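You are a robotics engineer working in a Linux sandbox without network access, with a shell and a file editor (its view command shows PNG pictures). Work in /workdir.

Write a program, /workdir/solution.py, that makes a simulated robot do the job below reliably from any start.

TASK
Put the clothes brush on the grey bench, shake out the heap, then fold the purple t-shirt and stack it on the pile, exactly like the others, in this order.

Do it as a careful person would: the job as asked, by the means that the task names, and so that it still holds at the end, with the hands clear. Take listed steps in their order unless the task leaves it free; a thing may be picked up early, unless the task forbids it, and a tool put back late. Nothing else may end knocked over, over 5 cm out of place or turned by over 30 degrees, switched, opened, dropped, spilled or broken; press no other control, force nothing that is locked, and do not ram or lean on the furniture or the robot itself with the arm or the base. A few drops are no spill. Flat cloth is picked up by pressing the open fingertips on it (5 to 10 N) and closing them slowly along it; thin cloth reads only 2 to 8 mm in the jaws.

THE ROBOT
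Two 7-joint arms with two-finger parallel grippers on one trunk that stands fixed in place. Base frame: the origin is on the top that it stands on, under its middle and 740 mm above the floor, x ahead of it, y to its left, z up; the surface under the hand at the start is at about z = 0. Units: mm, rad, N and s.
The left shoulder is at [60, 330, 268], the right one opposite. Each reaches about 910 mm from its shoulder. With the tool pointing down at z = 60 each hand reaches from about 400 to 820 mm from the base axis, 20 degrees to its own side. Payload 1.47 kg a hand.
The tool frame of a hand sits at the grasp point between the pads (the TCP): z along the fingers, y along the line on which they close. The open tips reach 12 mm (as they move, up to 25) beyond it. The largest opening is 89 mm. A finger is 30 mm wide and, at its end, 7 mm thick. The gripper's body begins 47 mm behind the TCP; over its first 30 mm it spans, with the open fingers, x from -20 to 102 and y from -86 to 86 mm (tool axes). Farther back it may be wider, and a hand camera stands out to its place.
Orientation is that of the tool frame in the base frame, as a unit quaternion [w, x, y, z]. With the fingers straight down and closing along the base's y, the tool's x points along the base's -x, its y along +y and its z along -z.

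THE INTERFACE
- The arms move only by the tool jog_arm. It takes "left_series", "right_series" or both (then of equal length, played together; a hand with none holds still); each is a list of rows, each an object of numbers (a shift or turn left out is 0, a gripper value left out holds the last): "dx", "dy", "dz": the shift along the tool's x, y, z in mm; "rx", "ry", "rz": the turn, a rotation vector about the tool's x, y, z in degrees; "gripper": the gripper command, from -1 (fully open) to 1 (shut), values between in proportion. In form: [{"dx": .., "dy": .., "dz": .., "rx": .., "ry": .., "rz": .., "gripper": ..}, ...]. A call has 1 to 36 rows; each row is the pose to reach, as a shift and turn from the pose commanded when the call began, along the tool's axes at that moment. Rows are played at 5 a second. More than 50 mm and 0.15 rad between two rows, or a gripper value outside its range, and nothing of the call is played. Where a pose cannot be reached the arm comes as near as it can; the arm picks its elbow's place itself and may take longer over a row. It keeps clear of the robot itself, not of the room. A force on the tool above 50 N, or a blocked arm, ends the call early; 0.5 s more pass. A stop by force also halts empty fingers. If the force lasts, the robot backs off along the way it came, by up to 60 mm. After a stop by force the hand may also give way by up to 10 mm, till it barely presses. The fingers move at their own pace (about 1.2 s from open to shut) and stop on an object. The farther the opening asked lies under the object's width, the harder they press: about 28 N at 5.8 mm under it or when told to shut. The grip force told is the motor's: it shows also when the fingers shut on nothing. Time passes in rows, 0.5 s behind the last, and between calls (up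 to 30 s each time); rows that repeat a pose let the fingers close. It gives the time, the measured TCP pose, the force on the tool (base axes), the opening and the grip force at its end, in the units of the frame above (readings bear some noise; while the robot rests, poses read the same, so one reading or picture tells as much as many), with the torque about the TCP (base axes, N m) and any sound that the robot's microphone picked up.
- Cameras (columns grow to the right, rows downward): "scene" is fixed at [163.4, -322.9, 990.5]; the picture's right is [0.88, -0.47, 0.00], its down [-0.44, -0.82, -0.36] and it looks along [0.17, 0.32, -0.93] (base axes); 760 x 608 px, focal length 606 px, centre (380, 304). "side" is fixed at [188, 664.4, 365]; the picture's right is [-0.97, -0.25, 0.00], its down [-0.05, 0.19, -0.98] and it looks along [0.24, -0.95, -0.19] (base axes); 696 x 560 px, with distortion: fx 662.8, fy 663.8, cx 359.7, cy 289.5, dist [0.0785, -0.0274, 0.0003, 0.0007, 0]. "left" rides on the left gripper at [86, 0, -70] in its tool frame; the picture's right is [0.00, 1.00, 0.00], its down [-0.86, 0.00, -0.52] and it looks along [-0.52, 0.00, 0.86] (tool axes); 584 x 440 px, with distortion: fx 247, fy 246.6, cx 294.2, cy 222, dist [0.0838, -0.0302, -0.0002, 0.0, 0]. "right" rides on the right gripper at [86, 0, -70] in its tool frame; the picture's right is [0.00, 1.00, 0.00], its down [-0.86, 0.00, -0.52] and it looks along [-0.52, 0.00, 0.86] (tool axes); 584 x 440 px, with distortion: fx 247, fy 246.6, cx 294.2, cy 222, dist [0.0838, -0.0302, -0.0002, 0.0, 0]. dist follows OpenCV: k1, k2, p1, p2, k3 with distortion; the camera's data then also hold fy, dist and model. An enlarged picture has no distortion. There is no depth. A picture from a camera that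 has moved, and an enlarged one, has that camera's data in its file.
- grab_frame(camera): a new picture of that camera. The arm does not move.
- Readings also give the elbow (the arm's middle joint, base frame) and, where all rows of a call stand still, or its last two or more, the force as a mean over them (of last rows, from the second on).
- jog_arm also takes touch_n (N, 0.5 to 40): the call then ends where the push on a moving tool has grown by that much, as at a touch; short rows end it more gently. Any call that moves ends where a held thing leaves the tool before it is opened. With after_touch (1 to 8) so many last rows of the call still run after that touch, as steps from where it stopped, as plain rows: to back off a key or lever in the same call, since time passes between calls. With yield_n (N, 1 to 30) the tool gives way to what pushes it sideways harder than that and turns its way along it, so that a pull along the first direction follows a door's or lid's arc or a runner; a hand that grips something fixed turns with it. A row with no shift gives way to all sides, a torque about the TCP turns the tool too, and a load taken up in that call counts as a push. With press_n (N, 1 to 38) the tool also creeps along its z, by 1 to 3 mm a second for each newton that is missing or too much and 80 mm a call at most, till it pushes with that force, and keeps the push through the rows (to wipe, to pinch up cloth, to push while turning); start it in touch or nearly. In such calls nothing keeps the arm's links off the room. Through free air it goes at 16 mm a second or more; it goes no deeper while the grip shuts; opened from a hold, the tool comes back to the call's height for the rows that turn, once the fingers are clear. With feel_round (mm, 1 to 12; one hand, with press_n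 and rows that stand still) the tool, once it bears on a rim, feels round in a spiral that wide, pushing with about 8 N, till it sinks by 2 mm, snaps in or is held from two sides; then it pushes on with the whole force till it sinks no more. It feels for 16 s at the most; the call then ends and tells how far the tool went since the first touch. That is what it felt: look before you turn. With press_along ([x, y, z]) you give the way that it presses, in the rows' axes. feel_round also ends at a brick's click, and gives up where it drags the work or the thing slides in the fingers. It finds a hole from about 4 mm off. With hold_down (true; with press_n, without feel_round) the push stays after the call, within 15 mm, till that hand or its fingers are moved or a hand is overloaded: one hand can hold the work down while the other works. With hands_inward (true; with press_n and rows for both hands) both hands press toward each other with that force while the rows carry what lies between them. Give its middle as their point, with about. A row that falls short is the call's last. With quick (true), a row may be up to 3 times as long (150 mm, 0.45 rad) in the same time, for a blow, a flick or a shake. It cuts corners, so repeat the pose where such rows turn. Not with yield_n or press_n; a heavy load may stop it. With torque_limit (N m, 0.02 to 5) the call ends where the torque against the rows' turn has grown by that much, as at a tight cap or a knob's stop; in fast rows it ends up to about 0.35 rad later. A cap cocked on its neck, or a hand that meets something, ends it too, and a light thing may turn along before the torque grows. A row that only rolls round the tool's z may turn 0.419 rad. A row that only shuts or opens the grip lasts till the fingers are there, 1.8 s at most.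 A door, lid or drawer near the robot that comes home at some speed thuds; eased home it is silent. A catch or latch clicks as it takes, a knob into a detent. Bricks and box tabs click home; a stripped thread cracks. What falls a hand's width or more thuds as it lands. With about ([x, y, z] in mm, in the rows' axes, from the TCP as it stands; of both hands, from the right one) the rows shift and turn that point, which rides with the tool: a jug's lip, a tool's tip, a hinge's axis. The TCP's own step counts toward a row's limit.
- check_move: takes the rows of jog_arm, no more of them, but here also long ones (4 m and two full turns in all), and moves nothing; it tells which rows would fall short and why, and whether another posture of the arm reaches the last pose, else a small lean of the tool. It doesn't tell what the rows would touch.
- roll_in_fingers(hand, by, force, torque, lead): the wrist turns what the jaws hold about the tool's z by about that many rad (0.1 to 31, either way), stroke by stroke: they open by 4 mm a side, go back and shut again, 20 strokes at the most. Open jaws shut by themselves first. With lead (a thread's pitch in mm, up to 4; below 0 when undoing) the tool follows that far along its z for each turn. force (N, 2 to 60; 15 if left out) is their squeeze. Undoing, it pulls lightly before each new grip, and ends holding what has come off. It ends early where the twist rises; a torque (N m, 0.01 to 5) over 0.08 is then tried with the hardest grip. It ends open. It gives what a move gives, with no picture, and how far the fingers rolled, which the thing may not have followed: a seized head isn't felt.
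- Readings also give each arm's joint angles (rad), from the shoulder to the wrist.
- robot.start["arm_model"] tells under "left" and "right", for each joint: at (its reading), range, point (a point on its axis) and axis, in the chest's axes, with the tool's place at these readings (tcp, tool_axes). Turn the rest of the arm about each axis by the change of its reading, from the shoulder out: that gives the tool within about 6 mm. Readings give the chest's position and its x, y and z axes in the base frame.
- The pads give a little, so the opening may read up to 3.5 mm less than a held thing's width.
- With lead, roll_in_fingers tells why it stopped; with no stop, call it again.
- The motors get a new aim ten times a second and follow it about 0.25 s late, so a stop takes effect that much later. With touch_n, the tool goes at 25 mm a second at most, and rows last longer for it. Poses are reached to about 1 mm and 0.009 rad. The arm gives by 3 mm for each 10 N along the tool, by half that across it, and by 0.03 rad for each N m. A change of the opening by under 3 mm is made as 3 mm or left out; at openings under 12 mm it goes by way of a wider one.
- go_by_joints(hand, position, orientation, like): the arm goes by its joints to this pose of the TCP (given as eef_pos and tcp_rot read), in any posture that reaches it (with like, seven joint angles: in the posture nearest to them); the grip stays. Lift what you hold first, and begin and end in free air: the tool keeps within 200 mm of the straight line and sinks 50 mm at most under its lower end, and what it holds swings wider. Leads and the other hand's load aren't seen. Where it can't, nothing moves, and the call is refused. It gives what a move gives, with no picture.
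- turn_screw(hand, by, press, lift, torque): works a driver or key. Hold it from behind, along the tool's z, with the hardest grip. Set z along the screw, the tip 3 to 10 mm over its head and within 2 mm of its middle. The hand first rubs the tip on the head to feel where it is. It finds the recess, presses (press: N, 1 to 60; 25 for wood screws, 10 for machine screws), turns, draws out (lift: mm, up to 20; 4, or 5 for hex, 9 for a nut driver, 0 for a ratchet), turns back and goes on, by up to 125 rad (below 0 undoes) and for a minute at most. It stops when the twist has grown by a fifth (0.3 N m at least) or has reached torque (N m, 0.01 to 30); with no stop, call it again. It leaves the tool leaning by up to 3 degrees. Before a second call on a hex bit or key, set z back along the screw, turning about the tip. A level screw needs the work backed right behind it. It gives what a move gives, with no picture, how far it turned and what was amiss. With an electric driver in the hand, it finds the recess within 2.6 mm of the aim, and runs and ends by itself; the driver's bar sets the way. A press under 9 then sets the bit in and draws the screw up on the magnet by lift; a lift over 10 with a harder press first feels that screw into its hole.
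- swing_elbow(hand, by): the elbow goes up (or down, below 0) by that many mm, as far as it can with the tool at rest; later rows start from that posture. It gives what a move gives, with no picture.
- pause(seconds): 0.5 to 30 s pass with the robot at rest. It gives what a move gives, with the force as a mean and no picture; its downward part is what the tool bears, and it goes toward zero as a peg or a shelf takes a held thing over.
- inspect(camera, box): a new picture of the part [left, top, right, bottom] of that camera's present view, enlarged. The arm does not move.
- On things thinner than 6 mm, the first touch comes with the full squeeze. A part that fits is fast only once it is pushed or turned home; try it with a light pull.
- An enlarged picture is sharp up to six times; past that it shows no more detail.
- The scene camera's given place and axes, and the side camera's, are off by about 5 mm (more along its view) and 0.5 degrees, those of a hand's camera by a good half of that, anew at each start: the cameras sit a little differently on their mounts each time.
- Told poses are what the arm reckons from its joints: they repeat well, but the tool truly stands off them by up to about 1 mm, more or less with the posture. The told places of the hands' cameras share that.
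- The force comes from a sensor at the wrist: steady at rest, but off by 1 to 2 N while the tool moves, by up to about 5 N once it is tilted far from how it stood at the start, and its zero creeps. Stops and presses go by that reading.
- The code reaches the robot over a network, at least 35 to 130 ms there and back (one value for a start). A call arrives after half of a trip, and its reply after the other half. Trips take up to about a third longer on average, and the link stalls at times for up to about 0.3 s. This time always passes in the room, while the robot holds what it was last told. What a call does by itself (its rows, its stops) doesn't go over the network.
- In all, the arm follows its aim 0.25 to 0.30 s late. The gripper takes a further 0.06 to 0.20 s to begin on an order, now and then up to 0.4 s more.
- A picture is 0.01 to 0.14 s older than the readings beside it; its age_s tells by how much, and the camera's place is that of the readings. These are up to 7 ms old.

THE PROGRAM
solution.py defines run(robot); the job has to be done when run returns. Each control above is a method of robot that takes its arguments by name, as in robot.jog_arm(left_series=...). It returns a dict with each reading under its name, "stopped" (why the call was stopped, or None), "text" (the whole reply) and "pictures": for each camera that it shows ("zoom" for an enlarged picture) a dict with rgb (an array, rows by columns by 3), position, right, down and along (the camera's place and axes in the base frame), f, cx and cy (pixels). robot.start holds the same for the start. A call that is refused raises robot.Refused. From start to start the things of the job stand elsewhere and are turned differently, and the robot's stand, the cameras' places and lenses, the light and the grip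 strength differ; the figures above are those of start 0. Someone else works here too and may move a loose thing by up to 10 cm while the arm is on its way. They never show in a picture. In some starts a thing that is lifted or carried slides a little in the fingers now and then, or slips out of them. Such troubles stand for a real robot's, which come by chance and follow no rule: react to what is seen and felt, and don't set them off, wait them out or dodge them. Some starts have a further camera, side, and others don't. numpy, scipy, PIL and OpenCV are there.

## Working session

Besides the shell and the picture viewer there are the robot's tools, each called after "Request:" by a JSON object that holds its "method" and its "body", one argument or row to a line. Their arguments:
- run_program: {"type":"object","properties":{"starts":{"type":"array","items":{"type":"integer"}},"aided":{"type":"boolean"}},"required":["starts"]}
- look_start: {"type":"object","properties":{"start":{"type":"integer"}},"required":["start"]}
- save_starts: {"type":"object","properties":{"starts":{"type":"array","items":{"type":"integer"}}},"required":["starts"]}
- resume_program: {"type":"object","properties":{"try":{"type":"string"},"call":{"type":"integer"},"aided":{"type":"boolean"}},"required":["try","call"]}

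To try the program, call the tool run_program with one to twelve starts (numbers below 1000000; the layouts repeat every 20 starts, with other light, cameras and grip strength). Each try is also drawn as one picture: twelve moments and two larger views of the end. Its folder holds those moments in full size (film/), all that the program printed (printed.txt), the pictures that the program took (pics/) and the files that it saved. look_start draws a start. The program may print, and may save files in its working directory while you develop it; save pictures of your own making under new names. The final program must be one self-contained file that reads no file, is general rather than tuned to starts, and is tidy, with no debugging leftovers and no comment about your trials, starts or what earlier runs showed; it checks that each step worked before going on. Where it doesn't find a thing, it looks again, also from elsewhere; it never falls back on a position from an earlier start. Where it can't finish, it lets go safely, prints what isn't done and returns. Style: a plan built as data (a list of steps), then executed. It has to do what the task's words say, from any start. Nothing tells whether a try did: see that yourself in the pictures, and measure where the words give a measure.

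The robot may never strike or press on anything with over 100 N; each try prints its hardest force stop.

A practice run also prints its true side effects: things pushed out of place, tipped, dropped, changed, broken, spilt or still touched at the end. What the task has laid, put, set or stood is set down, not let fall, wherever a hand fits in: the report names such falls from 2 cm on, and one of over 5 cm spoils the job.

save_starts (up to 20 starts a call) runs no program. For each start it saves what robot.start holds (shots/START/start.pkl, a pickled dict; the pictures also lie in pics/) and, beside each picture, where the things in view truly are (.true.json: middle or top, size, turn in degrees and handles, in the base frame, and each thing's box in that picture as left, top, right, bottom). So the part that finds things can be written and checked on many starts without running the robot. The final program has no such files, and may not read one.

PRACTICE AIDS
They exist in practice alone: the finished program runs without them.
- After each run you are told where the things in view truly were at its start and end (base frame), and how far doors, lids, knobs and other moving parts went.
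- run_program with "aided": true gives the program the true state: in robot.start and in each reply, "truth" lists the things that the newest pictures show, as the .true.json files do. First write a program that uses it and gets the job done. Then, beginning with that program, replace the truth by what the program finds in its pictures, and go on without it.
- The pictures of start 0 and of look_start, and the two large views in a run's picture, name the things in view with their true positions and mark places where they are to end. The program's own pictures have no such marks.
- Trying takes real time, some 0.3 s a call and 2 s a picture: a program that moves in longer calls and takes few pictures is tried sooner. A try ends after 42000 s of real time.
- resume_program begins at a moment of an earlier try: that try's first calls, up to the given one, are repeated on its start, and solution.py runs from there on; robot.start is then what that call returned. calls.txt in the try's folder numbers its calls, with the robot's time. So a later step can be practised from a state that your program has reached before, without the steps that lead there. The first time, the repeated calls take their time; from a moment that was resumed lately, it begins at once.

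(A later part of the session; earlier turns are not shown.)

```bash
cd /workdir
for s in 40 42 43 44 47 49 52 53 55 56 57 59; do echo "== $s"; grep -h "=====\|FIT\|!!!!!\|< best_pair" runs/015_start$s/log.txt | grep -v "look over\|put the brush on the bench real\|make room real" | sed 's/===== //; s/ real / /; s/no corners of the shirt.*/NOCORNERS/; s/, /,/g; s/\.[0-9]\([],]\)/\1/g' | cut -c1-170; done | head -230
```

```text
== 40
  89.5 shake out the heap 2 min
 220.7 spread the shirt 56 min
 223.5 FIT 7 1002.8 held [[180,326],[657,-255]] up False ends None ((hem,-1),(shoulder,1),(shoulder,-1),(sleeve,1),(sleeve,-1))
 223.5 < best_pair ([[66,-190],[623,-211]],{left: ([271,92],-17.1),right: ([665,-265],4.7)})
 279.9 FIT 9 734.9 held [[94,-209],[648,-158]] up False ends [[584,410],[550,-167]] ((hem,1),(hem,-1),(shoulder,1),(shoulder,-1))
 279.9 fold the first side 82 min
 326.5 FIT 12 715.5 held [[22,-126],[639,-135]] up True ends [[519,415],[533,-177]] ((hem,1),(hem,-1),(shoulder,1),(shoulder,-1))
 368.1 FIT 15 891.5 held [[22,-127],[641,-133]] up False ends [[518,410],[531,-181]] ((hem,1),(hem,-1),(shoulder,1),(shoulder,-1))
 368.1 fold the second side 110 min
 388.7 fold the hem over 113 min
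 445.6 stack the shirt on the pile 126 min
 452.9 !!!!! stack the shirt on the pile Trouble('the place to scoop is out of reach')
== 42
  87.7 shake out the heap 2 min
 212.8 spread the shirt 55 min
 216.0 FIT 8 784.0 held [[594,-141],[105,305]] up False ends None ((hem,-1),(shoulder,1),(shoulder,-1),(sleeve,1),(sleeve,-1))
 216.0 !!!!! spread the shirt Trouble('NOCORNERS
 226.1 shake out the heap 55 min
 285.1 spread the shirt 85 min
 288.2 FIT 11 809.7 held [[46,184],[648,-33]] up False ends None ((shoulder,1),(shoulder,-1),(sleeve,-1))
 288.2 !!!!! spread the shirt Trouble('NOCORNERS
 298.1 shake out the heap 85 min
 347.5 spread the shirt 111 min
 360.1 FIT 16 609.1 held [[82,-151],[637,153]] up True ends None ((hem,1),(shoulder,1),(shoulder,-1),(sleeve,1))
 360.1 < best_pair ([[66,190],[623,211]],{left: ([384,282],-43.8),right: ([665,-205],9.2)})
 407.9 FIT 19 908.3 held [[51,-185],[635,-165]] up True ends [[589,461],[558,-132]] ((hem,1),(hem,-1),(shoulder,1),(shoulder,-1))
 407.9 fold the first side 120 min
 440.1 FIT 22 697.4 held [[16,-157],[641,-146]] up False ends [[572,451],[543,-143]] ((hem,1),(hem,-1),(shoulder,1),(shoulder,-1))
 440.1 fold the second side 127 min
 466.0 fold the hem over 132 min
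 492.1 !!!!! fold the hem over Trouble('the arm was stopped: stopped in row 7 (right hand): the force on the tool passed its limit at 61 N (the readings are from after th
 519.6 shake out the heap 138 min
 606.4 spread the shirt 152 min
 620.0 FIT 32 1004.7 held [[655,179],[139,-365]] up True ends None ((hem,1),(shoulder,1),(shoulder,-1),(sleeve,1),(sleeve,-1))
 620.0 !!!!! spread the shirt Trouble('NOCORNERS
 631.8 shake out the heap 152 min
 701.7 spread the shirt 168 min
 705.0 FIT 35 770.2 held [[88,202],[630,-270]] up True ends None ((hem,1),(hem,-1),(shoulder,1),(shoulder,-1),(sleeve,1),(sleeve,-1))
 705.0 < best_pair ([[66,-190],[623,-211]],{left: ([402,252],-34.6),right: ([660,-235],8.5)})
 742.2 FIT 38 783.8 held [[44,-176],[603,-255]] up True ends [[565,493],[624,-98]] ((hem,1),(hem,-1),(shoulder,1),(shoulder,-1))
 742.2 fold the first side 176 min
== 43
  84.3 shake out the heap 2 min
 223.5 spread the shirt 54 min
 236.4 FIT 9 881.2 held [[193,-355],[678,233]] up True ends None ((hem,1),(shoulder,1),(shoulder,-1),(sleeve,1),(sleeve,-1))
 236.4 !!!!! spread the shirt Trouble('NOCORNERS
 248.0 shake out the heap 55 min
 316.3 spread the shirt 98 min
 332.1 FIT 14 419.7 held [[116,209],[662,-303]] up False ends None ((hem,1),(shoulder,1),(shoulder,-1),(sleeve,-1))
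 332.1 < best_pair ([[66,190],[623,211]],{left: ([620,520],18.7),right: ([350,128],25.4)})
 380.0 FIT 18 507.3 held [[160,230],[208,-293]] up True ends None ((hem,1),(hem,-1),(sleeve,1),(sleeve,-1))
 380.0 < best_pair ([[170,332],[623,-211]],{left: ([215,445],37.6),right: ([632,-2],23.7)})
 440.7 FIT 22 729.6 held [[76,233],[565,-247]] up False ends None ((hem,1),(hem,-1),(shoulder,1),(shoulder,-1),(sleeve,-1))
 440.7 < best_pair ([[66,-190],[623,-211]],{left: ([364,254],-31.9),right: ([605,-170],-60.8)})
 488.3 FIT 25 669.9 held [[99,-204],[675,-156]] up True ends [[573,492],[522,-82]] ((hem,1),(hem,-1),(shoulder,1),(shoulder,-1))
 488.3 fold the first side 135 min
 526.0 FIT 28 556.4 held [[27,-167],[639,-126]] up False ends [[532,464],[492,-134]] ((hem,1),(shoulder,1),(shoulder,-1))
 567.4 FIT 31 639.2 held [[27,-154],[654,-128]] up True ends None ((hem,1),(shoulder,1),(shoulder,-1))
 567.4 !!!!! fold the first side Trouble('the shirt does not lie spread')
 577.2 spread the shirt 149 min
 585.1 FIT 34 620.1 held [[30,-158],[656,-127]] up True ends [[528,477],[496,-122]] ((hem,1),(shoulder,1),(shoulder,-1))
 585.1 fold the first side 149 min
 618.9 FIT 37 586.8 held [[21,-150],[644,-136]] up False ends None ((hem,1),(hem,-1),(shoulder,1),(shoulder,-1))
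 618.9 !!!!! fold the first side Trouble('the shirt does not lie spread')
 629.9 spread the shirt 155 min
 640.9 FIT 40 565.6 held [[28,-150],[651,-136]] up False ends None ((hem,1),(hem,-1),(shoulder,1),(shoulder,-1))
 640.9 < best_pair ([[66,190],[623,211]],{left: ([545,468],68.1),right: ([561,-123],-45.6)})
 682.5 FIT 43 781.4 held [[39,-169],[644,-189]] up True ends [[542,497],[550,-94]] ((hem,1),(hem,-1),(shoulder,1),(shoulder,-1))
 682.5 fold the first side 164 min
 724.7 FIT 46 636.0 held [[26,-159],[639,-137]] up False ends [[523,472],[500,-128]] ((hem,1),(hem,-1),(shoulder,1),(shoulder,-1))
 724.7 fold the second side 172 min
 751.5 fold the hem over 177 min
== 44
  84.2 shake out the heap 2 min
 236.5 spread the shirt 79 min
 243.8 FIT 9 368.5 held [[613,-209],[81,145]] up False ends None ((hem,-1),(shoulder,1),(shoulder,-1),(sleeve,-1))
 243.8 !!!!! spread the shirt Trouble('NOCORNERS
 258.3 shake out the heap 79 min
 324.2 spread the shirt 114 min
 335.3 FIT 14 549.9 held [[75,-221],[619,241]] up False ends None ((hem,1),(shoulder,1),(shoulder,-1),(sleeve,1))
 335.3 < best_pair ([[66,190],[623,211]],{left: ([433,518],-41.4),right: ([620,125],54.0)})
 379.5 FIT 18 341.6 held [[375,-229],[585,208]] up False ends None ((hem,1),(shoulder,1))
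 379.5 !!!!! spread the shirt Trouble('NOCORNERS
 386.8 shake out the heap 122 min
 472.9 spread the shirt 141 min
 486.7 FIT 26 276.5 held [[674,-243],[91,206]] up False ends None ((hem,-1),(shoulder,1))
 486.7 !!!!! spread the shirt Trouble('NOCORNERS
 495.6 shake out the heap 141 min
 557.8 spread the shirt 156 min
 568.3 FIT 31 486.5 held [[576,-253],[72,269]] up False ends None ((hem,1),(hem,-1),(shoulder,1),(shoulder,-1),(sleeve,1))
 568.3 !!!!! spread the shirt Trouble('NOCORNERS
 576.8 shake out the heap 157 min
 643.0 spread the shirt 175 min
 650.5 FIT 36 177.9 held [[79,264],[563,-239]] up False ends None ((hem,-1),(shoulder,1),(shoulder,-1))
 650.5 < best_pair ([[66,-190],[623,-211]],{left: ([393,480],-11.2),right: ([620,160],56.7)})
== 47
  87.9 shake out the heap 2 min
 269.5 spread the shirt 74 min
 285.8 FIT 9 382.4 held [[80,-239],[618,220]] up False ends None ((hem,1),(hem,-1),(shoulder,1),(shoulder,-1),(sleeve,1))
 285.8 < best_pair ([[66,190],[623,211]],{left: ([444,145],-42.9),right: ([570,-245],15.0)})
 332.9 FIT 12 299.4 held [[367,-247],[581,190]] up False ends None ((hem,1),(shoulder,1))
 332.9 !!!!! spread the shirt Trouble('NOCORNERS
 342.5 shake out the heap 97 min
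 458.0 spread the shirt 127 min
 476.9 FIT 19 580.8 held [[630,245],[61,-247]] up False ends None ((hem,1),(shoulder,1),(shoulder,-1),(sleeve,1))
 476.9 !!!!! spread the shirt Trouble('NOCORNERS
 490.5 shake out the heap 127 min
 562.0 spread the shirt 144 min
 576.1 FIT 24 544.5 held [[88,236],[596,-290]] up False ends None ((hem,-1),(shoulder,1),(shoulder,-1),(sleeve,-1))
 576.1 < best_pair ([[66,-190],[623,-211]],{left: ([380,236],-30.8),right: ([565,-240],12.6)})
 641.4 FIT 28 901.7 held [[47,-172],[633,-210]] up False ends [[479,478],[517,-104]] ((hem,1),(hem,-1),(shoulder,1),(shoulder,-1))
 641.4 fold the first side 154 min
 682.6 FIT 31 724.0 held [[28,-139],[643,-144]] up True ends [[454,456],[454,-134]] ((hem,1),(hem,-1),(shoulder,1),(shoulder,-1))
 725.8 FIT 34 810.5 held [[23,-142],[640,-138]] up False ends [[462,442],[448,-140]] ((hem,1),(hem,-1),(shoulder,1),(shoulder,-1))
 725.8 fold the second side 169 min
 760.4 fold the hem over 174 min
== 49
  75.7 shake out the heap 1 min
 208.8 spread the shirt 51 min
 221.8 FIT 9 899.9 held [[132,347],[643,-222]] up False ends None ((hem,-1),(shoulder,1),(shoulder,-1),(sleeve,1),(sleeve,-1))
 221.8 < best_pair ([[66,-190],[623,-211]],{left: ([278,476],-20.4),right: ([625,95],47.5)})
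 278.7 FIT 13 327.2 held [[74,-184],[624,-195]] up True ends None ((hem,1),(hem,-1),(shoulder,1),(shoulder,-1))
 278.7 < best_pair ([[66,190],[623,211]],{left: ([579,699],71.4),right: ([605,218],58.9)})
 318.6 FIT 17 300.3 held [[113,-176],[635,-151]] up False ends [[524,685],[508,143]] ((hem,-1),(shoulder,1),(shoulder,-1))
 318.6 fold the first side 97 min
 353.2 FIT 20 714.1 held [[49,-145],[610,-78]] up True ends [[512,644],[432,94]] ((hem,1),(shoulder,1),(shoulder,-1))
 390.5 FIT 23 804.0 held [[44,-145],[644,-122]] up False ends [[508,693],[483,113]] ((hem,1),(shoulder,1),(shoulder,-1))
 390.5 fold the second side 119 min
 410.9 fold the hem over 123 min
 431.4 !!!!! fold the hem over Trouble('the arm was stopped: stopped in row 3 (right hand): the force on the tool passed its limit at 125 N (the readings are from after t
 444.2 shake out the heap 127 min
 582.3 !!!!! shake out the heap Trouble('a hand does not get to its place')
 605.1 shake out the heap 157 min
== 52
  88.4 shake out the heap 2 min
 213.4 spread the shirt 60 min
 217.0 FIT 7 644.3 held [[190,344],[675,-204]] up False ends None ((hem,-1),(shoulder,1),(shoulder,-1),(sleeve,1))
 217.0 < best_pair ([[66,-190],[623,-211]],{left: ([238,34],-14.4),right: ([640,-345],-8.5)})
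 268.2 FIT 9 772.4 held [[50,-166],[621,-213]] up False ends [[535,360],[573,-195]] ((hem,1),(hem,-1),(shoulder,1),(shoulder,-1))
 268.2 fold the first side 81 min
 307.8 FIT 11 824.4 held [[26,-98],[634,-147]] up False ends [[475,377],[506,-215]] ((hem,1),(hem,-1),(shoulder,1))
 343.3 FIT 13 865.4 held [[27,-138],[642,-146]] up False ends [[501,360],[509,-231]] ((hem,1),(hem,-1),(shoulder,1),(shoulder,-1))
 343.3 fold the second side 110 min
 364.3 fold the hem over 114 min
 425.4 stack the shirt on the pile 125 min
 479.9 square the shirt up 138 min
 545.5 put the tray back 150 min
 589.1 clear the hands 151 min
== 53
  82.0 shake out the heap 2 min
 229.7 spread the shirt 60 min
 240.1 FIT 9 949.3 held [[156,348],[641,-239]] up False ends None ((hem,-1),(shoulder,1),(shoulder,-1),(sleeve,1),(sleeve,-1))
 240.1 < best_pair ([[66,-190],[623,-211]],{left: ([270,232],-16.7),right: ([670,-120],19.0)})
 291.8 FIT 12 849.8 held [[53,-181],[598,-201]] up False ends [[577,473],[586,-102]] ((hem,1),(hem,-1),(shoulder,1),(shoulder,-1))
 291.8 fold the first side 83 min
 330.9 FIT 15 942.2 held [[15,-105],[639,-160]] up False ends [[523,489],[555,-88]] ((hem,1),(hem,-1),(shoulder,1))
 365.1 FIT 18 780.2 held [[33,-145],[646,-137]] up False ends [[552,483],[532,-110]] ((hem,1),(hem,-1),(shoulder,1),(shoulder,-1))
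 365.1 fold the second side 109 min
 388.7 fold the hem over 113 min
 419.5 !!!!! fold the hem over Trouble('the arm was stopped: stopped in row 7 (right hand): the force on the tool passed its limit at 66 N (the readings are from after th
 443.0 shake out the heap 120 min
 534.6 spread the shirt 137 min
 537.8 FIT 26 950.2 held [[650,-187],[122,343]] up True ends None ((hem,-1),(shoulder,1),(shoulder,-1),(sleeve,1),(sleeve,-1))
 537.8 !!!!! spread the shirt Trouble('NOCORNERS
 549.4 shake out the heap 137 min
 617.4 spread the shirt 152 min
 620.9 FIT 29 694.2 held [[108,-231],[631,272]] up True ends None ((hem,1),(shoulder,1),(shoulder,-1),(sleeve,1),(sleeve,-1))
 620.9 < best_pair ([[66,190],[623,211]],{left: ([414,332],-27.8),right: ([670,-135],15.6)})
 675.0 FIT 32 980.1 held [[50,-180],[658,-223]] up True ends [[582,517],[613,-62]] ((hem,1),(hem,-1),(shoulder,1),(shoulder,-1))
 675.0 fold the first side 161 min
 715.8 FIT 35 903.0 held [[12,-117],[634,-159]] up False ends [[535,483],[553,-101]] ((hem,1),(hem,-1),(shoulder,1))
 715.8 fold the second side 170 min
 744.6 fold the hem over 175 min
== 55
 102.9 shake out the heap 2 min
 252.0 spread the shirt 62 min
 264.7 FIT 9 642.8 held [[155,319],[684,-199]] up False ends None ((hem,-1),(shoulder,1),(shoulder,-1),(sleeve,1),(sleeve,-1))
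 264.7 < best_pair ([[66,-190],[623,-211]],{left: ([261,271],-22.2),right: ([625,-150],28.9)})
 333.9 FIT 12 466.4 held [[57,-145],[641,-195]] up False ends [[502,498],[553,-62]] ((hem,1),(hem,-1),(shoulder,1),(shoulder,-1))
 333.9 fold the first side 94 min
 373.4 FIT 15 739.8 held [[20,-94],[664,-83]] up False ends None ((hem,1),(shoulder,1),(shoulder,-1))
 373.4 !!!!! fold the first side Trouble('the shirt does not lie spread')
 383.1 spread the shirt 109 min
 389.1 FIT 18 716.8 held [[19,-94],[664,-84]] up False ends None ((hem,1),(shoulder,1),(shoulder,-1))
 389.1 < best_pair ([[66,190],[623,211]],{left: ([487,468],69.7),right: ([497,-109],-47.5)})
 439.6 FIT 22 912.6 held [[37,-154],[644,-204]] up False ends [[532,496],[558,-75]] ((hem,1),(hem,-1),(shoulder,1),(shoulder,-1))
 439.6 fold the first side 118 min
 478.4 FIT 25 357.5 held [[30,29],[586,-226]] up False ends None ((hem,1),(hem,-1),(shoulder,1))
 478.4 !!!!! fold the first side Trouble('the shirt does not lie spread')
 488.8 spread the shirt 126 min
 497.9 FIT 28 330.6 held [[30,13],[594,-224]] up False ends None ((hem,1),(hem,-1),(shoulder,1))
 497.9 < best_pair ([[66,190],[623,211]],{left: ([413,506],85.0),right: ([620,27],39.7)})
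 543.3 FIT 31 503.1 held [[25,40],[576,-161]] up False ends None ((hem,1),(hem,-1),(shoulder,1),(sleeve,1))
 543.3 < best_pair ([[66,190],[623,211]],{left: ([370,465],76.1),right: ([575,-25],125.5)})
 581.9 FIT 34 445.5 held [[19,24],[589,-196]] up False ends None ((hem,1),(hem,-1),(shoulder,1))
 581.9 < best_pair ([[66,190],[623,211]],{left: ([392,477],80.3),right: ([599,-7],125.9)})
 622.0 FIT 37 491.7 held [[18,53],[569,-194]] up False ends None ((hem,1),(hem,-1),(shoulder,1))
 622.0 < best_pair ([[66,190],[623,211]],{left: ([367,479],79.9),right: ([599,-3],128.8)})
 666.1 FIT 40 561.4 held [[41,-53],[621,-196]] up False ends None ((hem,1),(hem,-1),(shoulder,-1))
 666.1 < best_pair ([[66,-190],[623,-211]],{left: ([369,482],78.5),right: ([225,-115],46.4)})
 704.3 !!!!! spread the shirt Trouble('the shirt does not come to lie flat')
 714.4 shake out the heap 165 min
== 56
  33.7 !!!!! put the brush on the bench Trouble('the fingers did not close on the thing')
 112.5 shake out the heap 2 min
 270.1 !!!!! shake out the heap Trouble('a hand does not get to its place')
 291.3 shake out the heap 87 min
 483.9 spread the shirt 134 min
 496.7 FIT 17 967.6 held [[136,301],[655,-218]] up False ends None ((hem,-1),(shoulder,1),(shoulder,-1),(sleeve,1),(sleeve,-1))
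 496.7 < best_pair ([[66,-190],[623,-211]],{left: ([294,530],-22.6),right: ([630,130],52.0)})
 541.5 FIT 21 309.2 held [[51,-189],[635,-176]] up False ends None ((hem,-1),(shoulder,1),(shoulder,-1))
 541.5 < best_pair ([[66,190],[623,-211]],{left: ([592,707],66.2),right: ([235,150],61.6)})
 584.9 FIT 25 890.2 held [[22,-185],[651,215]] up False ends None ((hem,1),(hem,-1),(shoulder,1),(shoulder,-1),(sleeve,1),(sleeve,-1))
 584.9 < best_pair ([[66,190],[623,211]],{left: ([331,596],-34.0),right: ([625,110],51.0)})
 635.2 FIT 29 1016.2 held [[47,-169],[639,-232]] up False ends [[507,770],[590,193]] ((hem,1),(hem,-1),(shoulder,1),(shoulder,-1))
 635.2 fold the first side 158 min
 670.2 FIT 32 827.1 held [[17,-99],[657,-122]] up False ends [[467,744],[485,155]] ((hem,1),(shoulder,1))
 708.0 FIT 35 907.0 held [[19,-140],[636,-132]] up False ends [[523,709],[499,134]] ((hem,1),(hem,-1),(shoulder,1),(shoulder,-1))
 708.0 fold the second side 172 min
 733.3 fold the hem over 177 min
== 57
  55.9 !!!!! make room Trouble('what was held slipped out of the fingers')
 124.4 shake out the heap 2 min
 298.5 spread the shirt 80 min
 301.6 FIT 10 917.5 held [[651,204],[106,-343]] up True ends None ((hem,1),(shoulder,1),(shoulder,-1),(sleeve,1),(sleeve,-1))
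 301.6 !!!!! spread the shirt Trouble('NOCORNERS
 314.0 shake out the heap 81 min
 378.4 spread the shirt 112 min
 381.4 FIT 13 482.7 held [[111,200],[624,-282]] up True ends None ((hem,-1),(shoulder,1),(shoulder,-1),(sleeve,1))
```

```bash
cd /workdir && f(){ awk -v a=$2 -v b=$3 '$1>=a && $1<=b' runs/$1/log.txt | sed 's/, /,/g' | grep -v "TRUE\|SHOT" | cut -c1-${4:-260}; echo; }; f 015_start49 410.5 432 300; f 015_start42 474 493 260; f 015_start53 400 420 260
```

```text
 410.9   jog 4 {quick: True}  | l [267,718,340,0,22] gap 89.0 g0.2 F[-0.4,-0.6,-0.2] e[-8,274,552] q[-0.8,-0.5,-0.2,-0.1,-1.0] | r [263,200,340,0,22] gap 89.0 g0.1 F[-0.8,-0.3,-0.3] e[76,-288,562] q[1.2,-0.0,0.0,0.0,1.2]
 410.9 > check_shape (Shirt,Box([364.3,422.0],(669.6,295.5),92.0),(660,284.0),(45,24),18) 
 410.9 ===== fold the hem over real 123 min
 413.2   jog 5 {quick: True}  | l [270,590,310,51,0] gap 89.0 g0.1 F[-0.5,0.5,-0.3] e[-1,262,551] q[-0.9,-0.5,-0.0,-0.0,0.0]
 413.2 > find (pile,right,[320.2,-86.0],(340.0,276.0),((44.0,function))) 
 415.8   jog 5 {quick: True}  | r [309,-96,340,43,6] gap 89.0 g0.0 F[-0.4,-0.2,-0.3] e[20,-442,541] q[1.1,-0.6,-0.3,-0.2,0.2]
 417.8 UNWIND right (0.8,-0.6,-0.0,2.2,-0.0,1.4,0.0)
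 417.8 < find (Box([320.4,-85.1],(341.9,274.3),-2.0),44.0)
 417.8 > end_spots (Box([364.3,422.0],(669.6,295.5),92.0),-1,38.0) 
 417.8 < end_spots {left: [482.1,125.3],right: [255.9,134.5]}
 417.8 > scoop ({left: [482.1,125.3]},92.0,38.0,7.0,9.0) 
 419.7   jog 6 {quick: True}  | l [482,97,136,2,0] gap 57.6 g0.1 F[-0.3,-0.1,-0.2] e[176,322,542] q[-0.3,0.3,0.9,-0.3,0.8]
 421.2 UNWIND left (0.2,0.2,0.3,2.0,-0.2,1.0,0.7)
 422.4   jog 3 {}  | l [482,96,9,2,0] gap 57.6 g0.0 F[-0.6,0.1,0.1] e[217,274,515] q[0.3,0.4,0.3,-0.3,0.8]
 424.0   jog 5 {press_n: 6.0}  | l [482,95,7,2,1] gap 58.2 g1.3 F[-1.5,-0.7,5.9] e[216,274,515] q[0.3,0.4,0.3,-0.3,0.8]
 426.7   jog 10 {}  | l [484,118,9,2,0] gap 6.4 g7.6 F[-0.1,-1.1,5.4] e[214,274,516] q[0.3,0.4,0.3,-0.4,0.8]
 428.5   jog 3 {}  | l [482,119,18,2,0] gap 3.8 g28.1 F[-0.7,1.3,0.0] e[200,318,531] q[-0.1,0.3,0.5,0.1,0.3]
 428.5 > scoop ({right: [255.9,134.5]},92.0,38.0,7.0,9.0) 
 430.1   jog 3 {quick: True}  | r [257,106,135,2,0] gap 57.6 g0.1 F[-0.2,-0.4,-0.1] e[93,-272,558] q[0.8,0.1,0.4,0.0,1.1]
 431.4   jog 3 {} stopped in row 3 (right hand): the force on the tool passed its limit at 125 N (the readings are from after the stop); the commanded pose is now the measured one | r [258,107,40,2,0] gap 57.6 g0.1 F[-0.4,0.1,0.4] e[133,-230,539] q[0.8,0.3,0.3,-0.1,1.1]
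 431.4 !!!!! fold the hem over Trouble('the arm was stopped: stopped in row 3 (right hand): the force on the tool passed its limit at 125 N (the readings are from after the stop); the commanded pose is now the measured one')

 476.1   jog 8 {quick: True}  | l [515,-157,132,0,-1] gap 57.6 g0.0 F[-0.1,0.7,0.5] e[263,155,398] q[0.6,1.0,0.5,-0.5,1.0]
 478.1   jog 3 {}  | l [514,-158,8,-1,0] gap 57.6 g0.0 F[0.2,1.2,0.9] e[278,155,371] q[0.6,1.1,0.5,-0.5,1.1]
 479.7   jog 5 {press_n: 6.0}  | l [515,-160,2,-1,0] gap 58.4 g0.8 F[-0.9,0.5,5.3] e[278,153,366] q[0.6,1.1,0.5,-0.5,1.1]
 482.4   jog 10 {}  | l [516,-138,6,0,0] gap 3.6 g20.7 F[-0.1,0.7,7.3] e[277,157,375] q[0.6,1.0,0.4,-0.5,1.1]
 483.7   jog 3 {}  | l [514,-138,18,-1,0] gap 3.2 g28.4 F[0.7,0.8,0.7] e[290,232,429] q[0.3,0.8,0.6,-0.4,1.0]
 483.7 > scoop ({right: [291.6,-132.1]},89.3,38.0,7.0,9.0) 
 485.9   jog 4 {quick: True}  | r [292,-161,135,-1,0] gap 58.4 g0.2 F[0.1,0.2,-0.1] e[-89,-328,526] q[0.1,-0.7,0.4,0.4,0.2]
 487.0 UNWIND right (-0.2,-0.8,0.7,2.8,0.7,1.1,0.0)
 488.4   jog 3 {}  | r [292,-161,8,-1,0] gap 58.4 g0.0 F[-0.1,-0.3,-0.4] e[16,-262,555] q[-0.4,-0.3,1.1,0.9,-0.1]
 490.0   jog 5 {press_n: 6.0}  | r [292,-161,3,-1,0] gap 59.2 g2.1 F[-1.5,-1.1,6.8] e[29,-264,557] q[-0.4,-0.3,1.2,0.9,-0.0]
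 492.1   jog 10 {} stopped in row 7 (right hand): the force on the tool passed its limit at 61 N (the readings are from after the stop); the commanded pose is now the measured one | r [292,-143,6,-1,0] gap 13.6 g0.9 F[0.4,1.3,3.2] e[34,-270,558] q[-0.4,-0.2,1.
 492.1 !!!!! fold the hem over Trouble('the arm was stopped: stopped in row 7 (right hand): the force on the tool passed its limit at 61 N (the readings are from after the stop); the commanded pose is now the measured one')

 400.4 UNWIND left (0.3,-0.4,0.0,2.4,-0.0,1.2,0.8)
 402.5   jog 5 {quick: True}  | l [526,-125,133,2,0] gap 58.0 g0.1 F[0.0,0.1,-0.3] e[247,168,433] q[0.7,0.8,0.2,-0.3,0.9]
 404.6   jog 3 {}  | l [525,-124,10,2,0] gap 58.0 g0.1 F[-0.1,0.2,-0.4] e[264,157,399] q[0.7,0.9,0.2,-0.3,1.0]
 406.4   jog 5 {press_n: 6.0}  | l [525,-126,6,1,0] gap 58.7 g1.6 F[-1.6,-0.5,6.1] e[264,158,400] q[0.7,0.9,0.2,-0.3,1.0]
 409.8   jog 10 {}  | l [529,-101,11,2,0] gap 3.6 g28.1 F[1.4,2.7,9.0] e[261,161,407] q[0.7,0.9,0.2,-0.3,1.0]
 409.8    TEXT ([3.9,3.5,2.6]) {stopped: None,clock: 409.8,left joints allow a turn about the tool's z of: (4.4,-2.4)} clock: 409.8 / left_eef_pos: [528.5,-104.1,32.8] / left_tcp_rot: [-0.081,0.997,0.015,0.004] / left_force: [1.4,2.7,9.0] / left_mean force: [1
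 411.4   jog 3 {}  | l [525,-101,15,2,-1] gap 3.2 g27.8 F[0.5,1.7,1.1] e[268,223,453] q[0.4,0.7,0.4,-0.1,0.8]
 411.4    TEXT ([-3.1,-0.9,-6.5]) {stopped: None,clock: 411.4,left joints allow a turn about the tool's z of: (4.4,-2.8)} clock: 411.4 / left_eef_pos: [525.4,-96.9,37.0] / left_tcp_rot: [0.103,0.995,0.014,-0.004] / left_force: [0.5,1.7,1.1] / left_torque: [0.0
 411.4 > scoop ({right: [285.3,-99.4]},91.5,38.0,7.0,9.0) 
 412.9   jog 3 {quick: True}  | r [284,-129,136,2,0] gap 58.0 g0.0 F[0.1,0.4,0.1] e[-67,-344,537] q[0.3,-0.6,0.4,0.4,0.3]
 414.2 UNWIND right (-0.1,-0.8,0.8,2.7,0.7,1.1,0.1)
 415.7   jog 3 {}  | r [285,-129,9,2,0] gap 58.0 g0.1 F[0.0,-0.1,0.0] e[25,-266,557] q[-0.3,-0.3,1.2,0.8,0.0]
 417.4   jog 5 {press_n: 6.0}  | r [284,-129,2,2,0] gap 58.7 g2.4 F[-2.1,-1.8,8.2] e[40,-269,559] q[-0.4,-0.2,1.2,0.8,0.1]
 419.5   jog 10 {} stopped in row 7 (right hand): the force on the tool passed its limit at 66 N (the readings are from after the stop); the commanded pose is now the measured one | r [287,-111,6,2,0] gap 14.0 g0.8 F[0.2,1.4,2.3] e[50,-274,560] q[-0.4,-0.2,1.2
 419.5 !!!!! fold the hem over Trouble('the arm was stopped: stopped in row 7 (right hand): the force on the tool passed its limit at 66 N (the readings are from after the stop); the commanded pose is now the measured one')
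```

```bash
cd /workdir && grep -h -B2 "passed its limit" runs/01[0-5]_start*/log.txt | grep -v "!!!!!\|TEXT\|^--" | sed 's/, /,/g; s/the force on the tool passed its limit/LIMIT/; s/(the readings are.*measured one//' | cut -c1-250 | head -70; grep -c "passed its limit" runs/01[0-5]_start*/log.txt | grep -v ":0"
```

```text
 317.1   jog 7 {press_n: 6}  | l [305,48,13,4,1] gap 6.8 g22.3 F[7.3,23.4,12.1] | r [397,30,9,3,1] gap 4.0 g6.5 F[-7.6,-22.7,6.8]
 317.1 > lay_packet ([255.0,-50.0],0.0,78.7,0.0) 
 319.0   jog 29 {} stopped in row 7 (left hand): LIMIT at 54 N  | l [306,38,199,7,5] gap 6.4 g21.1 F[1.8,-0.8,2.5] | r [400,37,197,5,5] gap 4.0 g6.5 F[-0.9,0.5,5.1]
 131.1   jog 6 {quick: True}  | l [410,678,340,0,22] gap 88.8 g0.0 F[0.2,0.1,0.2] | r [393,286,341,0,22] gap 88.8 g0.2 F[-0.5,0.0,0.4]
 131.1 SHOT 4 see_shirt
 134.3   jog 8 {quick: True} stopped in row 7 (right hand): LIMIT at 64 N  | r [337,-132,322,-8,0] gap 88.8 g0.1 F[-0.4,-0.2,0.2]
  48.6   jog 10 {touch_n: 6}  | l [270,679,16,-4,0] gap 44.8 g0.1 F[-0.3,-0.2,-0.3]
  50.5   jog 6 {}  | l [269,680,16,-4,0] gap 2.9 g25.6 F[0.4,0.1,-0.1]
  54.4   jog 31 {} stopped in row 14 (left hand): LIMIT at 74 N  | l [306,580,244,-5,4] gap 4.5 g25.6 F[0.4,2.7,-1.0]
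  51.0   jog 10 {touch_n: 6}  | l [188,754,16,3,0] gap 44.7 g0.0 F[0.0,-0.1,0.3]
  53.5   jog 6 {}  | l [188,754,16,3,0] gap 2.7 g25.1 F[1.5,-1.0,3.0]
  57.2   jog 29 {} stopped in row 15 (left hand): LIMIT at 60 N  | l [224,622,243,-1,4] gap 4.5 g26.8 F[0.3,5.2,-2.0]
  73.1   jog 9 {touch_n: 6}  | l [222,627,16,2,0] gap 44.7 g0.0 F[0.3,0.0,0.2]
  74.9   jog 6 {}  | l [223,628,20,2,-2] gap 7.2 g27.5 F[2.5,6.6,3.2]
  77.7   jog 25 {} stopped in row 12 (left hand): LIMIT at 70 N  | l [243,596,248,-1,9] gap 9.6 g27.5 F[0.7,5.7,-4.6]
 195.9   jog 12 {quick: True}  | l [466,-201,11,0,0] gap 58.0 g0.1 F[-0.2,0.4,0.5] q3 -0.2 | r [256,-200,6,0,0] gap 58.0 g0.0 F[-0.3,0.4,-0.3] q3 0.2
 197.0   jog 2 {press_n: 6.0}  | l [466,-201,6,0,0] gap 58.0 g0.0 F[-0.3,0.3,0.5] q3 -0.2 | r [256,-200,2,0,0] gap 58.8 g1.7 F[-3.1,-1.7,7.0] q3 0.2
 200.1   jog 10 {} stopped in row 8 (right hand): LIMIT at 67 N  | l [468,-181,10,0,1] gap 3 g19.5 F[-0.4,0.6,0.2] q3 -0.2 | r [258,-182,5,0,-2] gap 4.3 g0.1 F[-0.3,0.1,-0.9] q3 0.3
 171.3   jog 11 {quick: True}  | l [417,-122,8,0,0] gap 58.1 g0.1 F[0.3,0.2,0.8] q3 0.0 | r [210,-120,5,-1,0] gap 58.5 g0.1 F[-0.4,-0.4,-0.3] q3 0.7
 172.3   jog 2 {press_n: 6.0}  | l [416,-122,3,0,0] gap 58.1 g0.1 F[0.3,0.0,1.0] q3 0.0 | r [210,-120,3,-1,0] gap 58.8 g1.2 F[-1.2,-0.4,4.3] q3 0.7
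 174.5   jog 10 {} stopped in row 8 (right hand): LIMIT at 58 N  | l [418,-101,7,0,2] gap 3 g22.5 F[0.4,-0.3,1.0] q3 -0.0 | r [209,-102,6,0,-2] gap 15.0 g0.0 F[-0.2,0.6,0.3] q3 0.6
  92.6   jog 7 {press_n: 6}  | l [242,481,8,37,0] gap 0.0 g18.4 F[0.2,0.2,0.0] q3 -0.2
  96.1   jog 7 {quick: True}  | l [242,481,15,37,0] gap 60.2 g0.1 F[-0.1,0.3,0.0] q3 -0.2
  99.9   jog 7 {press_n: 9} stopped in row 7 (left hand): LIMIT at 65 N  | l [243,482,4,37,0] gap 0.0 g18.7 F[0.3,0.3,0.9] q3 -0.2
 173.6   jog 2 {press_n: 6.0}  | l [480,-244,8,-4,2] gap 58.0 g0.1 F[-9.8,26.8,0.4] q3 0.7 | r [270,-250,5,-5,0] gap 57.5 g0.0 F[10.0,-26.1,0.1] q3 0.1
 174.9   jog 10 {} stopped in row 3 (left hand): LIMIT at 64 N  | l [471,-252,11,1,8] gap 42.8 g0.1 F[0.2,0.5,1.8] q3 0.7 | r [263,-237,4,3,-5] gap 40.5 g0.1 F[-0.3,2.7,3.2] q3 0.1
 176.7   jog 3 {} stopped in row 3 (right hand): LIMIT at 65 N  | l [476,-247,15,4,6] gap 3 g19.0 F[1.0,1.3,0.5] q3 0.6 | r [262,-236,6,7,-2] gap 5.2 g0.0 F[-0.5,0.0,0.0] q3 -0.5
 190.8   jog 2 {press_n: 6.0}  | l [479,-242,8,-4,1] gap 58.4 g0.7 F[-4.3,24.9,6.1] q3 0.3 | r [269,-249,4,-5,0] gap 58.4 g1.3 F[2.3,-25.4,3.1] q3 -0.6
 191.9   jog 10 {} stopped in row 3 (left hand): LIMIT at 58 N  | l [486,-236,19,-2,11] gap 49.6 g0.1 F[1.7,0.8,1.5] q3 0.3 | r [278,-246,9,-6,-4] gap 40.0 g0.0 F[-1.2,0.3,0.1] q3 -0.6
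 151.5   jog 12 {quick: True}  | l [438,-144,7,0,0] gap 58.4 g0.1 F[0.0,0.2,0.1] q3 0.1 | r [228,-148,6,0,-1] gap 58.0 g0.0 F[0.1,0.3,-0.3] q3 0.6
 152.5   jog 2 {press_n: 6.0}  | l [438,-144,3,0,0] gap 58.4 g0.4 F[-1.1,0.7,2.9] q3 0.1 | r [228,-147,3,0,0] gap 58.8 g1.2 F[-2.1,-0.5,5.6] q3 0.6
 154.4   jog 10 {} stopped in row 6 (right hand): LIMIT at 50 N  | l [438,-132,6,0,6] gap 22.0 g0.0 F[0.4,0.6,0.7] q3 0.0 | r [228,-133,6,0,-6] gap 24.4 g0.0 F[-0.1,1.5,0.7] q3 0.6
 181.2   jog 11 {quick: True}  | l [418,-121,7,0,0] gap 58.0 g0.1 F[0.5,-0.1,0.0] q3 -0.3 | r [210,-118,5,0,0] gap 57.6 g0.0 F[0.1,0.1,-0.3] q3 0.6
 182.3   jog 2 {press_n: 6.0}  | l [417,-121,3,0,0] gap 58.0 g0.1 F[0.4,0.7,1.7] q3 -0.3 | r [211,-119,3,0,0] gap 58.0 g0.2 F[-1.0,-0.2,4.3] q3 0.6
 184.4   jog 10 {} stopped in row 7 (right hand): LIMIT at 55 N  | l [416,-105,6,0,4] gap 15.9 g0.0 F[0.2,-0.3,0.2] q3 -0.3 | r [208,-104,6,0,-4] gap 17.6 g0.0 F[-0.2,1.3,1.0] q3 0.5
 160.2   jog 12 {quick: True}  | l [438,-142,6,0,0] gap 58.3 g0.0 F[-0.2,-0.2,-0.1] q3 -0.1 | r [233,-144,5,-1,0] gap 57.7 g0.1 F[0.1,0.0,0.0] q3 0.7
 161.3   jog 2 {press_n: 6.0}  | l [438,-143,2,0,0] gap 58.3 g0.8 F[-0.7,-0.3,3.0] q3 -0.0 | r [233,-144,3,-1,0] gap 58.3 g1.8 F[-1.7,-1.6,7.3] q3 0.7
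 163.2   jog 10 {} stopped in row 7 (right hand): LIMIT at 56 N  | l [436,-130,5,0,5] gap 15.5 g0.0 F[0.0,-0.4,0.6] q3 -0.1 | r [227,-130,6,0,-5] gap 19.5 g0.1 F[-0.1,1.0,1.1] q3 0.6
 488.4   jog 3 {}  | r [292,-161,8,-1,0] gap 58.4 g0.0 F[-0.1,-0.3,-0.4] e[16,-262,555] q[-0.4,-0.3,1.1,0.9,-0.1]
 490.0   jog 5 {press_n: 6.0}  | r [292,-161,3,-1,0] gap 59.2 g2.1 F[-1.5,-1.1,6.8] e[29,-264,557] q[-0.4,-0.3,1.2,0.9,-0.0]
 492.1   jog 10 {} stopped in row 7 (right hand): LIMIT at 61 N  | r [292,-143,6,-1,0] gap 13.6 g0.9 F[0.4,1.3,3.2] e[34,-270,558] q[-0.4,-0.2,1.1,0.9,-0.1]
 428.5 > scoop ({right: [255.9,134.5]},92.0,38.0,7.0,9.0) 
 430.1   jog 3 {quick: True}  | r [257,106,135,2,0] gap 57.6 g0.1 F[-0.2,-0.4,-0.1] e[93,-272,558] q[0.8,0.1,0.4,0.0,1.1]
 431.4   jog 3 {} stopped in row 3 (right hand): LIMIT at 125 N  | r [258,107,40,2,0] gap 57.6 g0.1 F[-0.4,0.1,0.4] e[133,-230,539] q[0.8,0.3,0.3,-0.1,1.1]
 415.7   jog 3 {}  | r [285,-129,9,2,0] gap 58.0 g0.1 F[0.0,-0.1,0.0] e[25,-266,557] q[-0.3,-0.3,1.2,0.8,0.0]
 417.4   jog 5 {press_n: 6.0}  | r [284,-129,2,2,0] gap 58.7 g2.4 F[-2.1,-1.8,8.2] e[40,-269,559] q[-0.4,-0.2,1.2,0.8,0.1]
 419.5   jog 10 {} stopped in row 7 (right hand): LIMIT at 66 N  | r [287,-111,6,2,0] gap 14.0 g0.8 F[0.2,1.4,2.3] e[50,-274,560] q[-0.4,-0.2,1.2,0.8,0.0]
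runs/010_start18/log.txt:2
runs/010_start4/log.txt:2
runs/010_start8/log.txt:2
runs/010_start9/log.txt:4
runs/011_start0/log.txt:2
runs/011_start15/log.txt:2
runs/011_start16/log.txt:2
runs/011_start19/log.txt:6
runs/011_start2/log.txt:2
runs/011_start3/log.txt:2
runs/011_start7/log.txt:2
runs/015_start42/log.txt:2
runs/015_start49/log.txt:2
runs/015_start53/log.txt:2
```

```bash
cd /workdir && grep -h -B1 "UNWIND" runs/015_start*/log.txt | grep UNWIND | awk '{gsub(/[(),]/,""); print $3,$4,$5,$6,$7,$8,$9,$10}' | awk '{a=$4<0?-$4:$4; b=(a<0.15)?"<.15":(a<0.35)?"<.35":(a<0.6)?"<.6":">=.6"; c[$1" "b]++} END{for(k in c)print k,c[k]}' | sort; grep -h -B1 -A1 "UNWIND" runs/015_start*/log.txt | sed 's/ gap [0-9.]* g[0-9.]* F\[[^]]*\]//g; s/, /,/g' | awk '/UNWIND/{split($4,q,","); a=q[3]<0?-q[3]:q[3]; if(a>=0.35){print prev; print}} {prev=$0}' | cut -c1-200 | head -70
```

```text
left <.15 178
left <.35 33
left <.6 56
left >=.6 53
right <.15 289
right <.35 130
right <.6 65
right >=.6 50
 184.6   jog 2 {quick: True}  | r [231,17,279,0,22] e[-88,-392,518] q[0.5,-0.7,0.5,0.4,0.8]
 185.4 UNWIND right (0.5,-0.7,0.5,2.5,0.4,1.0,0.8)
 226.3   jog 3 {quick: True}  | l [320,126,172,-14,4] e[-59,330,541] q[0.2,-0.6,0.4,0.3,0.2] | r [628,-220,173,4,17] e[162,-309,547] q[0.2,0.2,-0.0,0.0,0.1]
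 228.2 UNWIND left (-0.0,-0.6,0.7,2.6,0.4,1.0,0.0)
 230.0   jog 2 {quick: True}  | l [271,93,135,-17,0] e[-77,298,531] q[0.0,-0.6,0.8,0.5,0.1] | r [664,-267,134,4,34] e[183,-314,539] q[0.1,0.3,-0.0,0.0,0.0]
 230.9 UNWIND left (0.1,-0.6,0.7,2.7,0.4,1.0,0.2)
 238.5    TEXT ([-1.5,0.7,-1.5],[-2.7,-2.9,-6.6]) {stopped: None,clock: 238.5,left joints allow a turn about the tool's z of: (3.7,-3.3),right joints allow a turn about the tool's z of: (4.0,-4.2)} cl
 239.3 UNWIND left (0.1,-0.5,0.8,2.7,0.4,0.8,0.2)
 269.8   jog 30 {}  | l [263,392,105,-65,-4] e[-119,347,505] q[0.0,-0.8,-0.3,-0.3,-1.2] | r [265,-165,105,-43,0] e[-62,-373,536] q[0.4,-0.6,0.3,0.2,1.3]
 271.2 UNWIND left (0.6,-1.2,-0.9,2.9,-0.8,1.4,-0.7)
 272.8   jog 2 {quick: True}  | l [306,379,227,-52,4] e[-114,509,430] q[0.7,-1.1,-0.6,-0.6,-0.5] | r [304,-138,228,-35,4] e[-69,-380,532] q[0.4,-0.7,0.2,0.1,1.2]
 273.9 UNWIND left (0.3,-1.0,-0.4,2.7,-0.4,1.3,-0.7)
 275.5   jog 2 {quick: True}  | l [346,366,256,-39,9] e[-119,405,493] q[0.3,-0.9,-0.3,-0.3,-0.5] | r [342,-112,256,-26,9] e[-44,-373,544] q[0.5,-0.6,0.2,0.1,1.0]
 276.3 UNWIND left (0.4,-0.9,-0.4,2.6,-0.3,1.3,-0.5)
 308.3   jog 29 {}  | l [265,423,104,90,-2] e[-118,339,507] q[-0.1,-0.8,-0.4,-0.3,1.4] | r [263,-192,105,90,0] e[-61,-412,528] q[0.6,-0.7,-0.0,0.0,-1.0]
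 310.6 UNWIND left (-1.3,-1.1,0.9,2.9,0.8,1.3,0.5)
 312.1   jog 2 {quick: True}  | l [302,408,224,75,4] e[9,84,428] q[-1.2,-1.1,0.6,0.6,0.3] | r [296,-165,223,75,4] e[-75,-406,522] q[0.5,-0.7,0.1,0.0,-0.7]
 313.3 UNWIND left (-0.9,-1.0,0.4,2.7,0.4,1.3,0.6)
 314.8   jog 2 {quick: True}  | l [338,391,247,60,7] e[-65,169,485] q[-0.8,-0.9,0.4,0.4,0.5] | r [327,-139,247,60,8] e[-62,-385,534] q[0.5,-0.6,0.1,0.1,-0.5]
 315.6 UNWIND left (-0.8,-0.9,0.4,2.6,0.4,1.3,0.5)
 317.2   jog 2 {quick: True}  | l [370,375,270,45,11] e[-68,195,500] q[-0.7,-0.8,0.4,0.4,0.3] | r [360,-112,271,45,11] e[-44,-363,545] q[0.4,-0.5,0.2,0.1,-0.3]
 318.0 UNWIND left (-0.7,-0.8,0.4,2.5,0.4,1.2,0.3)
 412.2   jog 4 {quick: True}  | r [287,-209,135,0,0] e[-96,-307,521] q[-0.0,-0.7,0.4,0.4,0.1]
 414.3 UNWIND right (-0.4,-0.9,0.8,2.8,0.7,1.3,-0.2)
  70.6   jog 11 {}  | r [-81,-592,118,-90,0] e[24,-216,540] q[-1.5,-0.6,-0.6,-0.4,-0.2]
  71.7 UNWIND right (-1.3,-0.7,-0.8,2.7,-0.6,1.0,-0.0)
  78.9   jog 10 {}  | r [-80,-592,103,-90,0] e[-20,-206,526] q[-1.3,-0.6,-0.8,-0.6,-0.0]
  79.7 UNWIND right (-1.3,-0.6,-0.8,2.8,-0.6,0.9,-0.0)
  80.7   jog 2 {}  | r [-81,-591,126,-90,0] e[-21,-190,518] q[-1.3,-0.7,-0.8,-0.6,-0.0]
  81.7 UNWIND right (-1.3,-0.7,-0.8,2.7,-0.6,1.0,-0.0)
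 183.4   jog 2 {quick: True}  | r [231,30,280,0,22] e[-77,-387,526] q[0.6,-0.7,0.5,0.4,0.8]
 184.3 UNWIND right (0.6,-0.7,0.5,2.5,0.4,0.9,0.8)
 228.3   jog 3 {quick: True}  | l [389,346,222,39,0] e[-21,247,542] q[-0.6,-0.6,0.5,0.3,0.4]
 229.2 UNWIND left (-0.6,-0.5,0.4,2.4,0.2,1.2,0.4)
 230.9   jog 2 {quick: True}  | l [381,252,200,36,0] e[-41,251,537] q[-0.4,-0.6,0.6,0.3,0.6]
 232.6 UNWIND left (-0.3,-0.6,0.5,2.5,0.3,1.1,0.6)
 233.5   jog 2 {quick: True}  | l [345,164,173,32,0] e[-55,271,536] q[-0.2,-0.6,0.7,0.4,0.8]
 234.4 UNWIND left (-0.1,-0.5,0.6,2.6,0.3,1.1,0.8)
 235.6   jog 2 {quick: True}  | l [293,91,135,27,0] e[-46,299,544] q[0.0,-0.5,0.7,0.4,0.9]
 236.4 UNWIND left (0.1,-0.5,0.7,2.6,0.3,0.9,1.0)
 259.1   jog 2 {quick: True}  | r [231,31,280,0,22] e[-74,-389,527] q[0.6,-0.7,0.5,0.4,0.8]
 259.9 UNWIND right (0.6,-0.7,0.5,2.5,0.4,0.9,0.8)
 322.4   jog 2 {quick: True}  | r [230,31,280,0,22] e[-80,-385,525] q[0.5,-0.7,0.5,0.4,0.8]
 323.2 UNWIND right (0.6,-0.7,0.5,2.5,0.4,0.9,0.8)
 393.7   jog 29 {}  | l [265,454,103,-74,0] e[-106,313,515] q[-0.2,-0.8,-0.4,-0.3,-1.6] | r [265,-131,103,-21,0] e[-27,-373,550] q[0.6,-0.5,0.2,0.1,1.0]
 395.0 UNWIND left (0.2,-1.0,-0.8,2.9,-0.7,1.1,-1.3)
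 396.5   jog 2 {quick: True}  | l [310,441,228,-59,4] e[-133,406,482] q[0.3,-0.9,-0.5,-0.4,-1.0] | r [304,-101,229,-17,5] e[-41,-382,543] q[0.6,-0.6,0.2,0.1,1.0]
 397.3 UNWIND left (0.3,-0.9,-0.5,2.6,-0.4,1.3,-1.0)
 398.8   jog 2 {quick: True}  | l [352,426,256,-45,9] e[-113,393,501] q[0.2,-0.8,-0.4,-0.4,-0.8] | r [342,-71,256,-13,9] e[-16,-367,554] q[0.6,-0.5,0.2,0.1,0.9]
 399.6 UNWIND left (0.2,-0.8,-0.4,2.6,-0.4,1.2,-0.8)
 401.1   jog 2 {quick: True}  | l [386,409,285,-29,13] e[-97,380,516] q[0.2,-0.8,-0.3,-0.3,-0.5] | r [380,-41,284,-8,13] e[8,-353,560] q[0.6,-0.4,0.2,0.1,0.8]
 401.9 UNWIND left (0.2,-0.8,-0.4,2.5,-0.3,1.2,-0.5)
 485.9   jog 4 {quick: True}  | r [292,-161,135,-1,0] e[-89,-328,526] q[0.1,-0.7,0.4,0.4,0.2]
 487.0 UNWIND right (-0.2,-0.8,0.7,2.8,0.7,1.1,0.0)
 498.1   jog 8 {}  | l [515,-136,98,-1,0] e[269,245,462] q[0.2,0.7,0.6,-0.3,0.9] | r [291,-144,99,0,0] e[-94,-262,514] q[-0.2,-0.7,0.8,0.8,0.0]
 498.9 UNWIND right (-0.2,-0.7,0.8,2.8,0.8,0.9,0.0)
 501.5 UNWIND left (0.7,0.6,0.0,1.5,0.2,0.9,0.6)
 502.3 UNWIND right (-0.2,-0.8,0.7,2.8,0.7,1.1,0.0)
 503.7   jog 2 {}  | l [514,-137,179,-1,0] e[203,200,494] q[0.7,0.5,0.0,0.2,0.7] | r [292,-143,179,0,0] e[-124,-262,492] q[-0.2,-0.9,0.7,0.7,0.1]
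 504.5 UNWIND right (-0.2,-0.9,0.7,2.7,0.7,1.2,0.0)
 505.5   jog 2 {}  | l [515,-136,219,-1,0] e[199,204,499] q[0.7,0.5,0.0,0.2,0.7] | r [292,-144,219,0,0] e[-128,-258,487] q[-0.2,-0.9,0.6,0.6,0.1]
 506.4 UNWIND right (-0.1,-0.8,0.5,2.6,0.6,1.3,0.1)
 515.2   jog 2 {quick: True}  | r [344,-218,240,-10,4] e[-88,-268,519] q[-0.3,-0.7,0.4,0.4,0.1]
 516.0 UNWIND right (-0.3,-0.7,0.5,2.5,0.4,1.3,0.1)
 536.9   jog 4 {quick: True}  | l [357,189,251,-62,13] e[-107,319,514] q[0.0,-0.8,0.3,0.3,-0.9]
 538.7 UNWIND left (0.9,-0.8,-0.4,2.6,-0.3,1.1,-0.3)
 539.6   jog 2 {quick: True}  | l [327,131,229,-77,10] e[4,469,525] q[1.1,-0.7,-0.4,-0.3,-0.5]
 540.5 UNWIND left (1.2,-0.7,-0.5,2.6,-0.4,1.1,-0.4)
 541.5   jog 2 {quick: True}  | l [317,64,206,-92,7] e[63,433,547] q[1.4,-0.5,-0.5,-0.3,-0.6]
 542.3 UNWIND left (1.3,-0.5,-0.5,2.5,-0.3,1.0,-0.6)
```

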